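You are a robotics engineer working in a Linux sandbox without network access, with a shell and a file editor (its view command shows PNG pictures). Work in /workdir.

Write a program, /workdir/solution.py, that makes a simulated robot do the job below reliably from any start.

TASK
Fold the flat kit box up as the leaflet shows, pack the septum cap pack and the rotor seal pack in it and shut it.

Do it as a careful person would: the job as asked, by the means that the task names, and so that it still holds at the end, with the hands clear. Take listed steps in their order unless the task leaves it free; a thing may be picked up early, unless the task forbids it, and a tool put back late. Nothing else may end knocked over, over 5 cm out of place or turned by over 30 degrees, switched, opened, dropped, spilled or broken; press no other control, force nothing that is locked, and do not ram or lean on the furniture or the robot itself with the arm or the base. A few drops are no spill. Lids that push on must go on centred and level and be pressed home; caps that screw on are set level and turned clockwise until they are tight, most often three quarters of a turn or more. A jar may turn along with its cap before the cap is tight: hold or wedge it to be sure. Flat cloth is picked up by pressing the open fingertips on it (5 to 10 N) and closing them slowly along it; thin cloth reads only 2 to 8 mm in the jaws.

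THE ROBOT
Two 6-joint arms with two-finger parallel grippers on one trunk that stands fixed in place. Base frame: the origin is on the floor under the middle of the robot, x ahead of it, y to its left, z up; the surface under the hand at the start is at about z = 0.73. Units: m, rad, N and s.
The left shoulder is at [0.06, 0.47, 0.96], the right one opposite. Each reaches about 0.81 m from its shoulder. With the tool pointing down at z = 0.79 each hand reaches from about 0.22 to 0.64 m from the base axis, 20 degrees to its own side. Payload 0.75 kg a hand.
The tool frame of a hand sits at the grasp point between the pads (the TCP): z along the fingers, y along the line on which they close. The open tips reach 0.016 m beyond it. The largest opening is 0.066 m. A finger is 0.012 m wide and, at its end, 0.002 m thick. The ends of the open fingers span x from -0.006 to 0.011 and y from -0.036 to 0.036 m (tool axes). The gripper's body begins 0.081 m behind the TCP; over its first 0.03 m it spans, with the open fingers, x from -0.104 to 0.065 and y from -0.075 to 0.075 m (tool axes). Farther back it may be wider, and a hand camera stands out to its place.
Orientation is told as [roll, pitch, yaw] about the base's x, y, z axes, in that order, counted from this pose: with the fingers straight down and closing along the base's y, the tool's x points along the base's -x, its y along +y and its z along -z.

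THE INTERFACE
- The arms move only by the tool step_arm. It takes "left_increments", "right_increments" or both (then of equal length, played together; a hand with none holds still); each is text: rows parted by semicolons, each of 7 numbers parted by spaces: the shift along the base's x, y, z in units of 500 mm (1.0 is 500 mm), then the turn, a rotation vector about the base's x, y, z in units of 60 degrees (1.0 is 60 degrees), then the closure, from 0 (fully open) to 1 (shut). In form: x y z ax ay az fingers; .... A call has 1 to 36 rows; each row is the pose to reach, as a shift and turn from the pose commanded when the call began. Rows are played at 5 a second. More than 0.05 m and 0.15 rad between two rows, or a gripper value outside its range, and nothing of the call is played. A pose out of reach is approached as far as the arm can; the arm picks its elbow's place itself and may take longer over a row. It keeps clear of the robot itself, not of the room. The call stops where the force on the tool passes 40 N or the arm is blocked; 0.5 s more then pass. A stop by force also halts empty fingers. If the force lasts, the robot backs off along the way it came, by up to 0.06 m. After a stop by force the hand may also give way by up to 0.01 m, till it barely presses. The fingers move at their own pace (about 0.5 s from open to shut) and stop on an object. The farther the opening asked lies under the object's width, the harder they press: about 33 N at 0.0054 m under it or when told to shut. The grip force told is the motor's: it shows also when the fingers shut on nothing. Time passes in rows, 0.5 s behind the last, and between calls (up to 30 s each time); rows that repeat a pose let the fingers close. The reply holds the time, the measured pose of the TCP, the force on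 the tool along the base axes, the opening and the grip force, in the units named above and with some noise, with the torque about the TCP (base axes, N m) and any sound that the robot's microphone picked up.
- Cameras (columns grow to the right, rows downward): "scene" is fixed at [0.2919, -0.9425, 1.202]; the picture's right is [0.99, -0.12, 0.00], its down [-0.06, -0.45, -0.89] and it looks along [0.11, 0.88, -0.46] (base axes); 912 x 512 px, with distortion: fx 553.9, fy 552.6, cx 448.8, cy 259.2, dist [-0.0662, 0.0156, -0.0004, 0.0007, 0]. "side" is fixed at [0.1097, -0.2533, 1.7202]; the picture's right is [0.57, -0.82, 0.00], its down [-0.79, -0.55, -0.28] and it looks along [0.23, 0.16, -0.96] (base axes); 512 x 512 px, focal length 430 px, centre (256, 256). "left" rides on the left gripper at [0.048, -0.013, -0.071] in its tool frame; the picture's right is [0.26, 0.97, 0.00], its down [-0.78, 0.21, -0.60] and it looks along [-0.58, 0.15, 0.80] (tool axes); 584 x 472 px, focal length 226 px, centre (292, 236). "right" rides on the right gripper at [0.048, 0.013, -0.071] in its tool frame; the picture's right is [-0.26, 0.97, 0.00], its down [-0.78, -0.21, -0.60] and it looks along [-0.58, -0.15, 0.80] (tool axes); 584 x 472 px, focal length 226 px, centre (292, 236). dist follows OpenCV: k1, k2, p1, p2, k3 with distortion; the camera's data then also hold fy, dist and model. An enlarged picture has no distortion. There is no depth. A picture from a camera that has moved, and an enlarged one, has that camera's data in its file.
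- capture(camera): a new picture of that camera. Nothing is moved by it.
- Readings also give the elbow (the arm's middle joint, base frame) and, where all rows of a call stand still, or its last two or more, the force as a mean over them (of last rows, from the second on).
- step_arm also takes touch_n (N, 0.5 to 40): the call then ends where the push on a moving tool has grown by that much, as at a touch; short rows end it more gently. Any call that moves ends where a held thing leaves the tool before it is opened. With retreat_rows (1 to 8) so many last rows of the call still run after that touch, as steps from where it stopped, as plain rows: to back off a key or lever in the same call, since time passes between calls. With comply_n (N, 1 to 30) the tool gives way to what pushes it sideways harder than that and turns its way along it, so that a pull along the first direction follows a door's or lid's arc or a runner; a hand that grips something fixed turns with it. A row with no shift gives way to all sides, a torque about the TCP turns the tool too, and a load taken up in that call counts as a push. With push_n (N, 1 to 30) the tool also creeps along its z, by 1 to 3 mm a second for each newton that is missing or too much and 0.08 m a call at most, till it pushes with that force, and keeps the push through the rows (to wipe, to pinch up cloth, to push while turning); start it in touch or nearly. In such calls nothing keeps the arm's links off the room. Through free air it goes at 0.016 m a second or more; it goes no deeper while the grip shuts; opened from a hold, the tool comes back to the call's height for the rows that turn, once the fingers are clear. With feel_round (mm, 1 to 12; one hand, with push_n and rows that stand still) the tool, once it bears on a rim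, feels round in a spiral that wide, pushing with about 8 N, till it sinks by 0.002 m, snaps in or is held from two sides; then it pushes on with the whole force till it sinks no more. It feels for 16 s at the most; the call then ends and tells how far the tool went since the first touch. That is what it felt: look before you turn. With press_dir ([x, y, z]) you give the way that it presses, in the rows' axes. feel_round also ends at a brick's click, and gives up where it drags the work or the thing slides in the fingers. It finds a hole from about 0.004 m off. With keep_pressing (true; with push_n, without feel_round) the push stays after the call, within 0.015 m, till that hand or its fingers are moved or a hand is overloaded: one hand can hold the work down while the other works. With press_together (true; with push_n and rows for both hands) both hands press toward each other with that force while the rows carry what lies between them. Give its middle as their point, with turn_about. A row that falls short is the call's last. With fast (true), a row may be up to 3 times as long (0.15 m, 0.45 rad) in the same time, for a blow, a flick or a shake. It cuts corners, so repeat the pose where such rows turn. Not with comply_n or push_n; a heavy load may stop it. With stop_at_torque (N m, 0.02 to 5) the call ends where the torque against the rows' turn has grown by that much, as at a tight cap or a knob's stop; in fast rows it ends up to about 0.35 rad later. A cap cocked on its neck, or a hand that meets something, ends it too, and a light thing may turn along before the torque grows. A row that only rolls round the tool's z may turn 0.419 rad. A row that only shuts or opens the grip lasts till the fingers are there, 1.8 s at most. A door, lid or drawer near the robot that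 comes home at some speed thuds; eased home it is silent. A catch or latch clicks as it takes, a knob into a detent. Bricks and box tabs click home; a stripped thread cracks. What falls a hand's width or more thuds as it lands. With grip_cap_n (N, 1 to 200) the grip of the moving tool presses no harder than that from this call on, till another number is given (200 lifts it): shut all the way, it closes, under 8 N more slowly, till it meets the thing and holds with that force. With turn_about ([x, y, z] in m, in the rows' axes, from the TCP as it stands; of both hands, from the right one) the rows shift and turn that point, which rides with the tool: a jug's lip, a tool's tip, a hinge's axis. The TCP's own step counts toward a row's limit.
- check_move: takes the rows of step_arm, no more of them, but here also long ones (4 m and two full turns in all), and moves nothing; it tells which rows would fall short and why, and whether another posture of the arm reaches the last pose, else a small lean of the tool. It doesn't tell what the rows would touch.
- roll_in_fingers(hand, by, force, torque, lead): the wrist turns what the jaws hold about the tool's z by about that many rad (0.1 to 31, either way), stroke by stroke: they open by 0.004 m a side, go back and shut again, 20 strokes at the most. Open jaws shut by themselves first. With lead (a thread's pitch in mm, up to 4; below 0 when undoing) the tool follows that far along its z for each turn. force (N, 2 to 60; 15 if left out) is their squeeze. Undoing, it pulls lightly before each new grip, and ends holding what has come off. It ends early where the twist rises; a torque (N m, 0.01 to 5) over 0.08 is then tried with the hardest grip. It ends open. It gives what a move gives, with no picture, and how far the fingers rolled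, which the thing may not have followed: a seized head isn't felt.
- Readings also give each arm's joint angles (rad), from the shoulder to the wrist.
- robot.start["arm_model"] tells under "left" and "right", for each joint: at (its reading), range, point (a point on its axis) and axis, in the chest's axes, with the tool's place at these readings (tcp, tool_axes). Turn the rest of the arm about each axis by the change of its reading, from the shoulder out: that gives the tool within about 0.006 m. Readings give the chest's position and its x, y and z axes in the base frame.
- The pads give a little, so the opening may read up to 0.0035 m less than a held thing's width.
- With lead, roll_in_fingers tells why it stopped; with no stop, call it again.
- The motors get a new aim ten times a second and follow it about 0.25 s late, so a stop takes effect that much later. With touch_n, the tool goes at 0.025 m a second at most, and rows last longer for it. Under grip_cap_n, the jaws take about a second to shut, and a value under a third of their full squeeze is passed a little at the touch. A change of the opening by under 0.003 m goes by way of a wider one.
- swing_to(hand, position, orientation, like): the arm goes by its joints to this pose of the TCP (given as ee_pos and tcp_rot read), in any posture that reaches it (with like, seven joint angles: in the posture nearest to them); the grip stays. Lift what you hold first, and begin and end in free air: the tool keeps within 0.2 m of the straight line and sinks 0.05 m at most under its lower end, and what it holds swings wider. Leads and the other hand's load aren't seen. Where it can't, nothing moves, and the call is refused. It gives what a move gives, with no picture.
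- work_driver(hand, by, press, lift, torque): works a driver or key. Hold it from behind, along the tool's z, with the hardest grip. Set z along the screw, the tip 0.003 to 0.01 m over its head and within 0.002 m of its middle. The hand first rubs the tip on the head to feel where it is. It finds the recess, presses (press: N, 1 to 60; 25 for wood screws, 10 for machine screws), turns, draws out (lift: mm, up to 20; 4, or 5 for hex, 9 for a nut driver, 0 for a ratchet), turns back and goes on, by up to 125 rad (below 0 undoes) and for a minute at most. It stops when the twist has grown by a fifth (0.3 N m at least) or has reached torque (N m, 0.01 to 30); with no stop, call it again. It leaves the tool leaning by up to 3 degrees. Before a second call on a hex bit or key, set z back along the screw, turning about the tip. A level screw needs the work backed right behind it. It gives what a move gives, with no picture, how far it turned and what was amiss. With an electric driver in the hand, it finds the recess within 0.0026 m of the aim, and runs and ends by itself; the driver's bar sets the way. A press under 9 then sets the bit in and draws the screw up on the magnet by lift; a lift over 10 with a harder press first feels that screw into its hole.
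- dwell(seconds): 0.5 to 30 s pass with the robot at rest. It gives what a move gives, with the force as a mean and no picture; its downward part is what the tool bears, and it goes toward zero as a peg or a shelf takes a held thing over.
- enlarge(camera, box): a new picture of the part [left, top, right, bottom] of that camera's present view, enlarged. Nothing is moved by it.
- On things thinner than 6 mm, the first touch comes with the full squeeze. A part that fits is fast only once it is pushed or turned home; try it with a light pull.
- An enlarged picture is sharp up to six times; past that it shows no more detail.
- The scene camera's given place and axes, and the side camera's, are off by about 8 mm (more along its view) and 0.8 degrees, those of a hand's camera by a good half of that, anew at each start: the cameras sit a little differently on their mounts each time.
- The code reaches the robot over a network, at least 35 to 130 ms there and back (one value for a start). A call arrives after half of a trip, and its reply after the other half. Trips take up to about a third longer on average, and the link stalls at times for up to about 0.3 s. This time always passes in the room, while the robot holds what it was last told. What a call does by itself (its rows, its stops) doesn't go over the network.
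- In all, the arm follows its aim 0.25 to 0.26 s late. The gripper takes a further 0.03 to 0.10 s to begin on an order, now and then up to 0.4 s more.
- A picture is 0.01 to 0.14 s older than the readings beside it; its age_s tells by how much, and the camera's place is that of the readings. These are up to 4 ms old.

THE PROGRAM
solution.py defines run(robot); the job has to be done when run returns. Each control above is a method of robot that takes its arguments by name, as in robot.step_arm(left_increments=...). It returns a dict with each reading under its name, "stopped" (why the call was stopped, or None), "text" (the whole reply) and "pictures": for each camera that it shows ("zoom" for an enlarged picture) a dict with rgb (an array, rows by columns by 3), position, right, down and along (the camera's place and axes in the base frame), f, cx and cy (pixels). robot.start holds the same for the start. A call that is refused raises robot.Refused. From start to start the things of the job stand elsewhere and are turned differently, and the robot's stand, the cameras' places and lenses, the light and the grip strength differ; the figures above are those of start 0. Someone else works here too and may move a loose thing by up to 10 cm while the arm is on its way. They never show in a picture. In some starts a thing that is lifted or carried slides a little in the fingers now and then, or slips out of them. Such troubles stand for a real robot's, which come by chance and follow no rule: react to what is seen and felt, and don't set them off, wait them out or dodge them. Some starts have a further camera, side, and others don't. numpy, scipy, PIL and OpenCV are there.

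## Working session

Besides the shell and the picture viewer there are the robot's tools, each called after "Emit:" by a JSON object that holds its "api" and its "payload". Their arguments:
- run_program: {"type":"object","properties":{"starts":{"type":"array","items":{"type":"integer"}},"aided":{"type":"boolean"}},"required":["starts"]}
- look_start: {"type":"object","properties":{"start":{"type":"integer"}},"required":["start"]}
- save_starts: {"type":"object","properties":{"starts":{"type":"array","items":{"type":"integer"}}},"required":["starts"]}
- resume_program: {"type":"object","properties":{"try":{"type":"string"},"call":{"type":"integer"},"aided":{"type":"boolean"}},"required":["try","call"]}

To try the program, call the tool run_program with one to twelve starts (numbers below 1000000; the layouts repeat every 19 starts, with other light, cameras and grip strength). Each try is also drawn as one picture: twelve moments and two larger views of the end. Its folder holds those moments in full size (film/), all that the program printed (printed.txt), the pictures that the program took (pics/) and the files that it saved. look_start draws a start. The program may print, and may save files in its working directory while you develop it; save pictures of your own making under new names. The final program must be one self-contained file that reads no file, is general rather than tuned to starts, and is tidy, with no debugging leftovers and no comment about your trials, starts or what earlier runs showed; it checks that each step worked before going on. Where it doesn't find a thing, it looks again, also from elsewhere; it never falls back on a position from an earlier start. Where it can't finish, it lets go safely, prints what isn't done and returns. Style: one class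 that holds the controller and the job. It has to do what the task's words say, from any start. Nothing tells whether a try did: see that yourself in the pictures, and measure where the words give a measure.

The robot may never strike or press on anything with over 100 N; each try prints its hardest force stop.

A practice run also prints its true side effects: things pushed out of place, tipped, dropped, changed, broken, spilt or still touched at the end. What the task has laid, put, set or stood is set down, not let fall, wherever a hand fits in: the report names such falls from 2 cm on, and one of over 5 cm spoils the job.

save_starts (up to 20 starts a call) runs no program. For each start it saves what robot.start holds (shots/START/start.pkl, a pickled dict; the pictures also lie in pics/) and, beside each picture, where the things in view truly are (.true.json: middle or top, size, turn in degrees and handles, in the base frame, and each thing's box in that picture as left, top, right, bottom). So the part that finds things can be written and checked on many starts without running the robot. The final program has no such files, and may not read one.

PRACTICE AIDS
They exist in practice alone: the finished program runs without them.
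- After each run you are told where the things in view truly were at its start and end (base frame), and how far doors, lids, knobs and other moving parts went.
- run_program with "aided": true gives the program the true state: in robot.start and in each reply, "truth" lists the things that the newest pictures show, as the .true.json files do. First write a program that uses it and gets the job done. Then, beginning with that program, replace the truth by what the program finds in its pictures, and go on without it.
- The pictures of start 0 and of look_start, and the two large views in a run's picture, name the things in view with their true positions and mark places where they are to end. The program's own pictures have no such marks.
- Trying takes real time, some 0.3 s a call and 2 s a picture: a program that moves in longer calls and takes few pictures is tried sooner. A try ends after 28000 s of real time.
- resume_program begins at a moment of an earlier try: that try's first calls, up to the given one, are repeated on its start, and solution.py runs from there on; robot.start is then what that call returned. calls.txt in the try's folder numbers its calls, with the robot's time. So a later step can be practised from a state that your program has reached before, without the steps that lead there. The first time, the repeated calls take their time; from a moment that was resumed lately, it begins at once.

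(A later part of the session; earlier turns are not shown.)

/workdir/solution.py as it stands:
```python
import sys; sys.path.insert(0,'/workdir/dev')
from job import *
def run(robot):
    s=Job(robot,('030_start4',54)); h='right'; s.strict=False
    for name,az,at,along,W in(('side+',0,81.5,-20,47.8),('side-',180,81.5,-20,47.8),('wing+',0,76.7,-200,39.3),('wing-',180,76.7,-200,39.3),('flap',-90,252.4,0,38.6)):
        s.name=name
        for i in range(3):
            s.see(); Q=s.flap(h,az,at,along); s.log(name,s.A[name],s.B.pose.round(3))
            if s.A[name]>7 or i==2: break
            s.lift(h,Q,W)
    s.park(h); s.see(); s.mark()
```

```bash
cd /workdir; cut -c1-200 $(ls -d runs/* | tail -1)/log.txt | grep -v "press\|singular" | sed 's/ r e .* F / /'
```

```text
side+ 0.1 [ 0.393 -0.078  0.039]
72 lifted 30 12.2/0/1 11.9/8/-1 8.2/7/-2 4.5/7/-3 | 4.4/6/1=7 4.6/6/0=12 4.0/6/0=18 3.7/4/-1=26 -1.6/0/-3=7 [ 4  5 11] w 46.2 0 side+=7 [-4 -1] 
side+ 6.7 [ 0.388 -0.078  0.03 ]
91 lifted 15 12.1/0/1 11.4/7/-0 7.1/6/-2 4.5/7/-3 | 4.2/6/2=14 4.1/5/2=18 3.8/5/0=24 3.3/3/-0=33 -0.7/1/-1=50 [ 6  7 10] w 47.1 1 side+=50 [-6 -1] 
side+ 20.5 [ 0.381 -0.079  0.022]
side- 0.1 [ 0.381 -0.079  0.022]
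108 lifted 24 11.3/0/5 8.8/0/2 8.3/8/-0 8.3/17/-3 | 8.2/17/2=6 7.9/16/2=11 7.6/15/2=17 0.5/0/-0=1 [ -9 -11  24] w 48.3 0 side+=20 [0 1] 
side- 1.5 [ 0.385 -0.077  0.02 ]
127 lifted 21 11.2/0/4 9.1/2/2 8.9/8/-0 7.9/15/-1 | 7.7/14/2=8 7.0/13/1=13 6.9/12/2=18 6.4/10/1=27 3.2/6/0=49 [-12 -15  27] w 51.0 6 side-=49 [2 2] 
  stopped: 128 in row 2 (right hand): the force on the tool passed its limit 
side- 20.7 [ 0.39  -0.073  0.001]
wing+ 0.3 [ 0.39  -0.073  0.001]
144 lifted 12 15.4/1/-1 13.2/5/-2 10.3/7/-4 7.7/6/-6 | 7.3/5/0=8 7.0/5/-1=12 7.2/4/-4=18 4.9/0/-6=6 [10  5  6] w 44.2 0 wing+=6 side-=21 [-7  0] 
wing+ 5.5 [ 0.382 -0.071 -0.024]
163 lifted 13 14.5/0/-1 14.1/8/-2 10.4/7/-4 6.8/5/-5 | 6.6/4/1=13 6.8/3/-1=17 6.2/3/-1=23 6.2/2/-3=27 0.3/0/-4=8 [ 4 -1 18] w 39.6 0 wing+=8 [-5 -1] 
wing+ 8.3 [ 0.377 -0.07  -0.055]
wing- 0.3 [ 0.377 -0.07  -0.055]
175 lifted 11 13.8/0/4 13.8/3/2 11.6/10/1 | 11.5/9/1=6 7.6/0/0=1 [-7 -4 14] w 46.9 0  [0 0] 
wing- 1.2 [ 0.38  -0.07  -0.047]
189 lifted 24 13.2/0/5 13.3/3/2 12.8/11/0 | 12.8/11/2=7 12.3/10/1=12 8.0/0/0=1 [-8 -8 20] w 47.3 0  [1 1] 
wing- 1.2 [ 0.385 -0.067 -0.052]
flap 0.6 [ 0.385 -0.067 -0.052]
207 lifted 17 14.8/1/5 14.6/7/3 14.5/17/1 | 14.3/17/2=8 14.0/15/2=13 13.6/14/2=18 12.8/12/2=26 5.9/6/3=54 [-16 -13  30] w 44.5 6 flap=54 [ 0 -1] 
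flap 24.7 [ 0.386 -0.063 -0.041]
MARK 210 
```

```bash
cd /workdir; wc -l dev/*.py solution.py; ls runs | tail -5
```

```text
   84 dev/box.py
   21 dev/cal1.py
   33 dev/cal2.py
   99 dev/ctl.py
   34 dev/dry.py
    5 dev/id1.py
   26 dev/id2.py
   15 dev/id3.py
  114 dev/job.py
  138 dev/lib.py
   12 dev/mont.py
    7 dev/qe.py
  113 dev/sim.py
    5 dev/t1.py
   13 dev/t2.py
   10 dev/t3.py
   16 dev/topv.py
   11 solution.py
  756 total
036_start4
037_start4
038_start4
039_start4
040_start4
```

```bash
cd /workdir; cat dev/lib.py dev/box.py
```

```text
import numpy as np, pickle, cv2, json
from scipy.spatial.transform import Rotation as Rot
R0=np.diag([-1.,1.,-1.])
def rv(v): return Rot.from_rotvec(np.asarray(v,float)).as_matrix()
def vr(R): return Rot.from_matrix(R).as_rotvec()
def rz(d): return rv([0,0,np.radians(d)])
def rx(d): return rv([np.radians(d),0,0])
def ry(d): return rv([0,np.radians(d),0])
def unit(v): v=np.asarray(v,float); return v/np.linalg.norm(v)
def tool(z,y):
    z=unit(z); y=np.asarray(y,float); y=unit(y-z*(y@z)); return np.column_stack([np.cross(y,z),y,z])
def rpy2R(a): return Rot.from_euler('xyz',a).as_matrix()@R0
def R2rpy(R): return Rot.from_matrix(R@R0).as_euler('xyz')
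np.set_printoptions(precision=4,suppress=True,linewidth=200)
class Abort(Exception): pass
class Bot:
    strict=True
    def __init__(s,robot):
        s.rb=robot; s.r=robot.start; s.hist=[]; s.seen=set(); s.logf=open('log.txt','a'); s.n=0
        s.cmd={h:s.pose(h) for h in('left','right')}
        s.g={h:(1. if s.r[h+'_gripper_width']<0.005 else 1-s.r[h+'_gripper_width']/0.066) for h in s.cmd}
        s.g={h:float(np.clip(v,0,1)) for h,v in s.g.items()}
        s.T={}; s.upd(s.r)
    def log(s,*a): print(*a,file=s.logf,flush=True)
    def upd(s,r):
        for t in r.get('truth',[]) or []: s.T[t['name'].replace('flat kit box ','')]=t
    def pose(s,h): return np.array(s.r[h+'_ee_pos']),rpy2R(s.r[h+'_tcp_rot'])
    def F(s,h): return np.array(s.r[h+'_contact_force'])
    def q(s,h): return np.array(s.r[h+'_joint angles'])
    def angles(s):
        return ' '.join(f"{''.join(w[0] for w in n.split())}={t['now']:.0f}" for n,t in sorted(s.T.items()) if 'now' in t)+f" box={s.T['flat kit box']['centre']},{s.T['flat kit box']['yaw']},{s.T['flat kit box']['tilt']}"
    def play(s,left=None,right=None,**o):
        P={h:v for h,v in(('left',left),('right',right)) if v}
        n=max(map(len,P.values()))
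        P={h:list(v)+[v[-1]]*(n-len(v)) for h,v in P.items()}
        Q={h:[] for h in P}
        for i in range(n):
            A={h:(Q[h][-1][:2] if i else s.cmd[h]) for h in P}
            m=int(max(max(np.linalg.norm(P[h][i][0]-A[h][0])/.047,np.linalg.norm(vr(P[h][i][1]@A[h][1].T))/.143) for h in P))+1
            for h in P:
                p,R,g=P[h][i]; d=vr(R@A[h][1].T); Q[h]+=[(A[h][0]+(p-A[h][0])*k/m,rv(d*k/m)@A[h][1],g) for k in range(1,m+1)]
        P=Q; n=max(map(len,P.values()))
        for a in range(0,n,36):
            kw={}
            for h,v in P.items():
                p0,Q0=s.cmd[h]
                kw[h+'_increments']=';'.join(' '.join(f'{x:.5f}' for x in[*((p-p0)/.5),*(vr(R@Q0.T)/(np.pi/3)),g]) for p,R,g in v[a:a+36])
            s.r=s.rb.step_arm(**kw,**o); s.upd(s.r); s.n+=1
            for h,v in P.items():
                p,R,g=v[a:a+36][-1]; s.g[h]=g
                s.cmd[h]=s.pose(h) if s.r['stopped'] else (p,R)
            s.hist.append(dict(r={k:v for k,v in s.r.items() if k!='pictures'},cmd=dict(s.cmd)))
            tx=' | '.join(l for l in s.r['text'].split('\n') if l and not l.startswith(('time_s','left_','right_','chest','left joints','right joints','stops so far')))
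            if tx and not s.r['stopped']: s.log('  TEXT',s.n,tx[:400])
            s.hist[-1].update(n=s.n,rows={h:v[a:a+36] for h,v in P.items()},opt=o); s.save()
            if s.strict and (tx or s.r['stopped']) and 'held thing' not in tx: s.log('ABORT',s.n,s.r['stopped']); raise Abort
            if s.r['stopped']: s.log('  stopped:',s.n,s.r['stopped'][8:70]); break
        return s.r
    def line(s,h,p=None,R=None,g=None,v=0.15,w=0.6,start=None):
        p0,Q0=start or s.cmd[h]
        p=p0 if p is None else np.asarray(p,float); R=Q0 if R is None else R; g=s.g[h] if g is None else g
        d=vr(R@Q0.T); n=int(max(1,np.ceil(np.linalg.norm(p-p0)/(v*.2)),np.ceil(np.linalg.norm(d)/(w*.2))))
        return [(p0+(p-p0)*k/n,rv(d*k/n)@Q0,g) for k in range(1,n+1)]
    def go(s,h,p=None,R=None,g=None,v=0.15,w=0.6,hold=0,**o):
        L=s.line(h,p,R,g,v,w); return s.play(**{h:L+[L[-1]]*hold},**o)
    def by(s,h,d,**o): return s.go(h,s.cmd[h][0]+np.asarray(d,float),**o)
    def fine(s,h,p,R,n=3,tol=0.001,**o):
        p=np.asarray(p,float); s.go(h,p,R,**o)
        for i in range(n):
            pm,Rm=s.pose(h); e=p-pm; E=R@Rm.T
            if np.linalg.norm(e)<tol and np.linalg.norm(vr(E))<0.015: break
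            s.go(h,s.cmd[h][0]+e,E@s.cmd[h][1])
    def cap(s,c):
        r=s.rb.capture(camera=c); s.upd(r); s.n+=1; return r['pictures'][c]
    def zoom(s,c,box):
        r=s.rb.enlarge(camera=c,box=[float(b) for b in box]); s.upd(r); s.n+=1; return r['pictures']['zoom']
    def look(s,c,P,half):
        pic=s.rb.start['pictures'].get(c) if s.rb.start.get('pictures') else None
        if pic is None:
            if not hasattr(s,'_'+c): setattr(s,'_'+c,s.cap(c))
            pic=getattr(s,'_'+c)
        u=proj(pic,P); d=(np.asarray(P)-pic['position'])@pic['along']; r=half*pic['f']/d
        H,W=pic['rgb'].shape[:2]
        return s.zoom(c,[max(0,u[0]-r),max(0,u[1]-r),min(W,u[0]+r),min(H,u[1]+r)])
    def save(s): pickle.dump(s.hist,open('hist.pkl','wb'))
def proj(pic,P):
    P=np.asarray(P,float)-pic['position']; d=P@pic['along']
    x,y=P@pic['right']/d,P@pic['down']/d
    if pic.get('dist') is not None:
        k1,k2,p1,p2,k3=pic['dist']; r=x*x+y*y; m=1+k1*r+k2*r*r+k3*r**3
        x,y=x*m+2*p1*x*y+p2*(r+2*x*x),y*m+p1*(r+2*y*y)+2*p2*x*y
    return np.stack([pic['cx']+pic['f']*x,pic['cy']+pic.get('fy',pic['f'])*y],-1)
def loadpic(png):
    J={k:(np.array(v) if isinstance(v,list) else v) for k,v in json.load(open(png.replace('.png','.json'))).items()}
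    J['rgb']=cv2.imread(png)[...,::-1].copy(); return J
class Frame:
    def __init__(s,b):
        t=b.T['flat kit box']; s.o=np.array([*t['centre'][:2],0.73]); s.R=rz(t['yaw']-180)
    def p(s,x,y,z): return s.o+s.R@np.array([x,y,z])/1000
    def d(s,*v): return s.R@np.array(v,float)
    def inv(s,p): return s.R.T@(p-s.o)*1000
    def tool(s,z,y): return s.R@tool(z,y)
TIP=np.array([0.0025,0,0.016])
def tcp(tip,R): return tip-R@TIP
def tip(b,h): p,R=b.pose(h); return p+R@TIP
def sind(a): return np.sin(np.radians(a))
def cosd(a): return np.cos(np.radians(a))
SH={'left':np.array([0.06,0.47,0.96]),'right':np.array([0.06,-0.47,0.96])}
SG={'left':-1,'right':1}
LU,LF,LW,OFF=np.hypot(.3,.06),0.3,0.1997,np.arctan2(.06,.3)
QLO=np.array([-3.054,-1.815,0.035,-3.054,-1.8326,-3.054]);QHI=np.array([3.054,1.2217,3.1067,3.054,2.199,3.054])
def Z(a): c,s=np.cos(a),np.sin(a); return np.array([[c,-s,0],[s,c,0],[0,0,1]])
def Y(a): c,s=np.cos(a),np.sin(a); return np.array([[c,0,s],[0,1,0],[-s,0,c]])
def q6(q): return np.delete(np.asarray(q,float),2) if len(q)==7 else np.asarray(q,float)
def fk(h,q,full=False):
    q=q6(q); g=SG[h]; A=Z(g*q[0]); e=SH[h]+A@Y(q[1]+OFF)@[0,0,LU]; Bm=A@Y(q[1]+q[2]); w=e+Bm@[0,0,LF]
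    R=Bm@Z(g*q[3])@Y(q[4])@Z(g*q[5])
    return (w+R[:,2]*LW,R,e,w) if full else (w+R[:,2]*LW,R)
def ik(h,p,R,near=None):
    g=SG[h]; w=p-R[:,2]*LW-SH[h]; r=np.hypot(*w[:2]); D=np.linalg.norm(w)
    c=(D*D-LU*LU-LF*LF)/(2*LU*LF)
    if abs(c)>1: return None
    bend=np.arccos(c); up=np.arctan2(r,w[2])-np.arctan2(LF*np.sin(bend),LU+LF*c)
    q1=np.arctan2(w[1],w[0]); q2=up-OFF; q3=bend+OFF
    M=(Z(q1)@Y(q2+q3)).T@R
    q5=np.arccos(np.clip(M[2,2],-1,1)); q4=np.arctan2(M[1,2],M[0,2]); q7=np.arctan2(M[2,1],-M[2,0])
    return np.array([g*q1,q2,q3,g*q4,q5,g*q7])
def margin(h,p,R):
    q=ik(h,p,R)
    return -1 if q is None else min((q-QLO).min(),(QHI-q).min())
def jac(h,q,off=np.zeros(3)):
    p,R=fk(h,q); p=p+R@off; J=np.zeros((6,6)); q=q6(q)
    for i in range(6):
        d=np.zeros(6); d[i]=1e-5; p2,R2=fk(h,q+d); J[:3,i]=(p2+R2@off-p)/1e-5; J[3:,i]=vr(R2@R.T)/1e-5
    return J
K=np.array([43,265,227,10.4,37,10.4])
def with_force(h,p,R,F):
    q=ik(h,p,R); return fk(h,q+(jac(h,q,TIP)[:3].T@np.asarray(F,float))/K)
from lib import *
from scipy import ndimage
TH=3.0
def sym(h): return h+[(-x,y) for x,y in h[::-1]]
# name: parent, hinge point, outward direction, outline (mm, flat)
PAN={'base':(None,None,None,sym([(81.5,-71.7),(81.5,71.6)]))}
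PAN['front']=('base',(0,71.6),(0,1),sym([(81.5,71.6),(83,78),(83,119.8)]))
PAN['top']=('front',(0,119.8),(0,1),sym([(78.5,119.8),(78.5,126.3)]))
PAN['inner']=('top',(0,126.3),(0,1),sym([(78.5,126.3),(76,173),(63,173),(60.5,176),(29,176),(27,173)]))
PAN['back']=('base',(0,-71.7),(0,-1),sym([(81,-119.5),(81,-71.7)]))
PAN['lid']=('back',(0,-119.5),(0,-1),sym([(77,-252.4),(77,-119.5)]))
PAN['flap']=('lid',(0,-252.4),(0,-1),sym([(60,-291),(71.5,-252.4)]))
for n,s in(('+',1),('-',-1)):
    m=lambda P:[(s*x,y) for x,y in P][::s]
    PAN['side'+n]=('base',(s*81.5,0),(s,0),m([(81.5,-68.2),(129.3,-68.2),(129.3,68.2),(81.5,68.2)]))
    PAN['fear'+n]=('side'+n,(0,68.2),(0,1),m([(84.5,68.2),(127.5,68.2),(127.5,108.5),(118,128),(84.5,128)]))
    PAN['bear'+n]=('side'+n,(0,-68.2),(0,-1),m([(84.5,-123),(117.5,-123),(127.5,-103),(127.5,-68.2),(84.5,-68.2)]))
    PAN['wing'+n]=('lid',(s*76.7,0),(s,0),m([(76.7,-245),(116,-230),(116,-169),(108,-153),(100,-141.5),(91,-132),(83,-126.5),(76.7,-126)]))
TRUE={'front':'front wall','top':'wall top','inner':'inner wall','back':'back wall','lid':'lid','flap':'lid flap'}
for n,w in(('+','left'),('-','right')): TRUE.update({'side'+n:w+' side','fear'+n:w+' front ear','bear'+n:w+' back ear','wing'+n:w+' lid wing'})
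def frames(ang):
    T={'base':np.eye(4)}
    for n,(par,p,d,_) in PAN.items():
        if par is None: continue
        M=np.eye(4); R=rv(np.array([d[1],-d[0],0])*np.radians(ang.get(n,0))); o=np.array([*p,TH/2]); M[:3,:3]=R; M[:3,3]=o-R@o; T[n]=T[par]@M
    return T
def truepose(T):
    A=[];Bv=[]
    for n,c in {'flat kit box':(0,0),'back wall':(0,-95.8),'front wall':(0,95.8),'inner wall':(0,150.3),'lid':(0,-186.4),'lid flap':(0,-272.3),'left side':(105.5,0),'right side':(-105.5,0),'left back ear':(105.5,-95.1),'right back ear':(-105.5,-95.1),'left front ear':(105.5,97.5),'right front ear':(-105.5,97.5),'left lid wing':(95,-189.3),'right lid wing':(-95,-189.3)}.items():
        if n in T: A.append(complex(*c)/1000); Bv.append(complex(*T[n]['centre'][:2]))
    A=np.array(A);Bv=np.array(Bv); r=np.sum((Bv-Bv.mean())*np.conj(A-A.mean())); r/=abs(r); o=Bv.mean()-r*A.mean()
    return np.array([o.real,o.imag,np.angle(r)])
def outline(step=4):
    from matplotlib_free import inside
def inside(poly,P):
    x,y=P[...,0],P[...,1]; c=np.zeros(x.shape,bool)
    for (a,b),(e,f) in zip(poly,poly[1:]+poly[:1]):
        if b!=f: c^=((b>y)!=(f>y))&(x<(e-a)*(y-b)/(f-b)+a)
    return c
def flat_samples(step=4):
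    P=[];N=[];ID=[]
    polys=[(n,v[3]) for n,v in PAN.items()]+[('slot',[(26,63),(26,68),(63,68),(63,63)]),('slot',[(-63,63),(-63,68),(-26,68),(-26,63)])]
    for n,poly in polys:
        for k,(a,b) in enumerate(zip(poly,poly[1:]+poly[:1])):
            a=np.array(a,float);b=np.array(b,float);L=np.linalg.norm(b-a);d=(b-a)/L;m=max(1,int(L/step))
            for t in (np.arange(m)+.5)/m:
                p=a+(b-a)*t; nn=np.array([d[1],-d[0]])
                if n=='slot' or not any(inside(v[3],p+nn*1.) for v in PAN.values()): P.append([*p,TH]);N.append([*nn,0]);ID.append((n,k))
    return np.array(P),np.array(N),ID
def classes(rgb):
    f=cv2.GaussianBlur(rgb.astype('f'),(0,0),.7)+4; R,G,Bl=f[...,0],f[...,1],f[...,2]
    a=np.log(R/G); b=np.log(G/Bl); sg=lambda x:1/(1+np.exp(-np.clip(x,-20,20)))
    green=sg((-a-.05)/.02)*sg((b-.08)/.03)*sg((G-30)/5)
    card=sg((a+.03)/.02)*sg((b-.1)/.03)*sg((R-95)/10)*sg((.55-a)/.03)
    return card,green,f
def moved(pic,x):
    E=rv(x[3:6]); q=dict(pic); q['position']=pic['position']+x[:3]
    for k in('right','down','along'): q[k]=E@pic[k]
    return q
def samp(im,uv): return cv2.remap(im,(uv[...,0]-.5).astype('f'),(uv[...,1]-.5).astype('f'),cv2.INTER_LINEAR,borderMode=cv2.BORDER_CONSTANT,borderValue=0)
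FP,FN,FID=flat_samples()
def fitcam(pic,pose,sp=.012,sr=.07):
    card,green,f=classes(pic['rgb']); Rb=Z(pose[2]); o=np.array([pose[0],pose[1],.73])
    P=o+FP@Rb.T/1000; N=FN@Rb.T; x=np.zeros(6); H,W=card.shape; lum=f[...,0]
    prior=np.array([1/sp]*3+[1/sr]*3)
    for Wd in [45,35,25,18,12,8,5,4,3,3]:
        c=moved(pic,x); dep=(P-c['position'])@c['along']; u=proj(c,P)
        T=np.cross(N,[0,0,1]); t=proj(c,P+T*1e-3)-u; n=np.stack([t[:,1],-t[:,0]],1); n/=np.linalg.norm(n,axis=1)[:,None]
        n*=np.sign(np.sum(n*(proj(c,P+N*1e-3)-u),1))[:,None]
        ok=(dep>.03)&(u[:,0]>3)&(u[:,0]<W-3)&(u[:,1]>3)&(u[:,1]<H-3)
        ts=np.arange(-Wd-14,Wd+14.1,.5); uv=u[:,None]+n[:,None]*ts[None,:,None]
        C=samp(card,uv); G=samp(green,uv); L=samp(lum,uv)
        box=lambda A,a,b:ndimage.uniform_filter1d(A,b-a,axis=1)[:,np.clip(np.arange(len(ts))+(a+b)//2,0,len(ts)-1)]
        gn=np.maximum.reduce([box(G,k,k+4) for k in(2,6,10,14,18)])
        sc=box(C,-8,-2)*(1-box(C,2,5))*gn*np.clip((box(L,-3,-1)-box(L,1,3))/(box(L,-3,-1)+10)*4,0,1)
        gr=(np.roll(L,1,1)-np.roll(L,-1,1)); sc=sc*np.clip(gr,0,None)**.5*np.exp(-.5*(ts/Wd/1.2)**2)*(np.abs(ts)<=Wd)
        k=sc.argmax(1); i=np.arange(len(k)); ok&=sc[i,k]>1
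        m=u+n*ts[k][:,None]
        for it in range(3):
            res=lambda x:np.sum((proj(moved(pic,x),P[ok])-m[ok])*n[ok],1)
            r=res(x); J=np.stack([(res(x+d*1e-5)-r)/1e-5 for d in np.eye(6)],1); s=max(.6,Wd/5)
            w=1/(1+(r/s)**2)/s**2/4
            A=J.T@(J*w[:,None])+np.diag(prior**2); x=x-np.linalg.solve(A,J.T@(w*r)+prior**2*x)
    return x,A,dict(u=proj(moved(pic,x),P),ok=ok,r=r,n=n,dep=dep)
```

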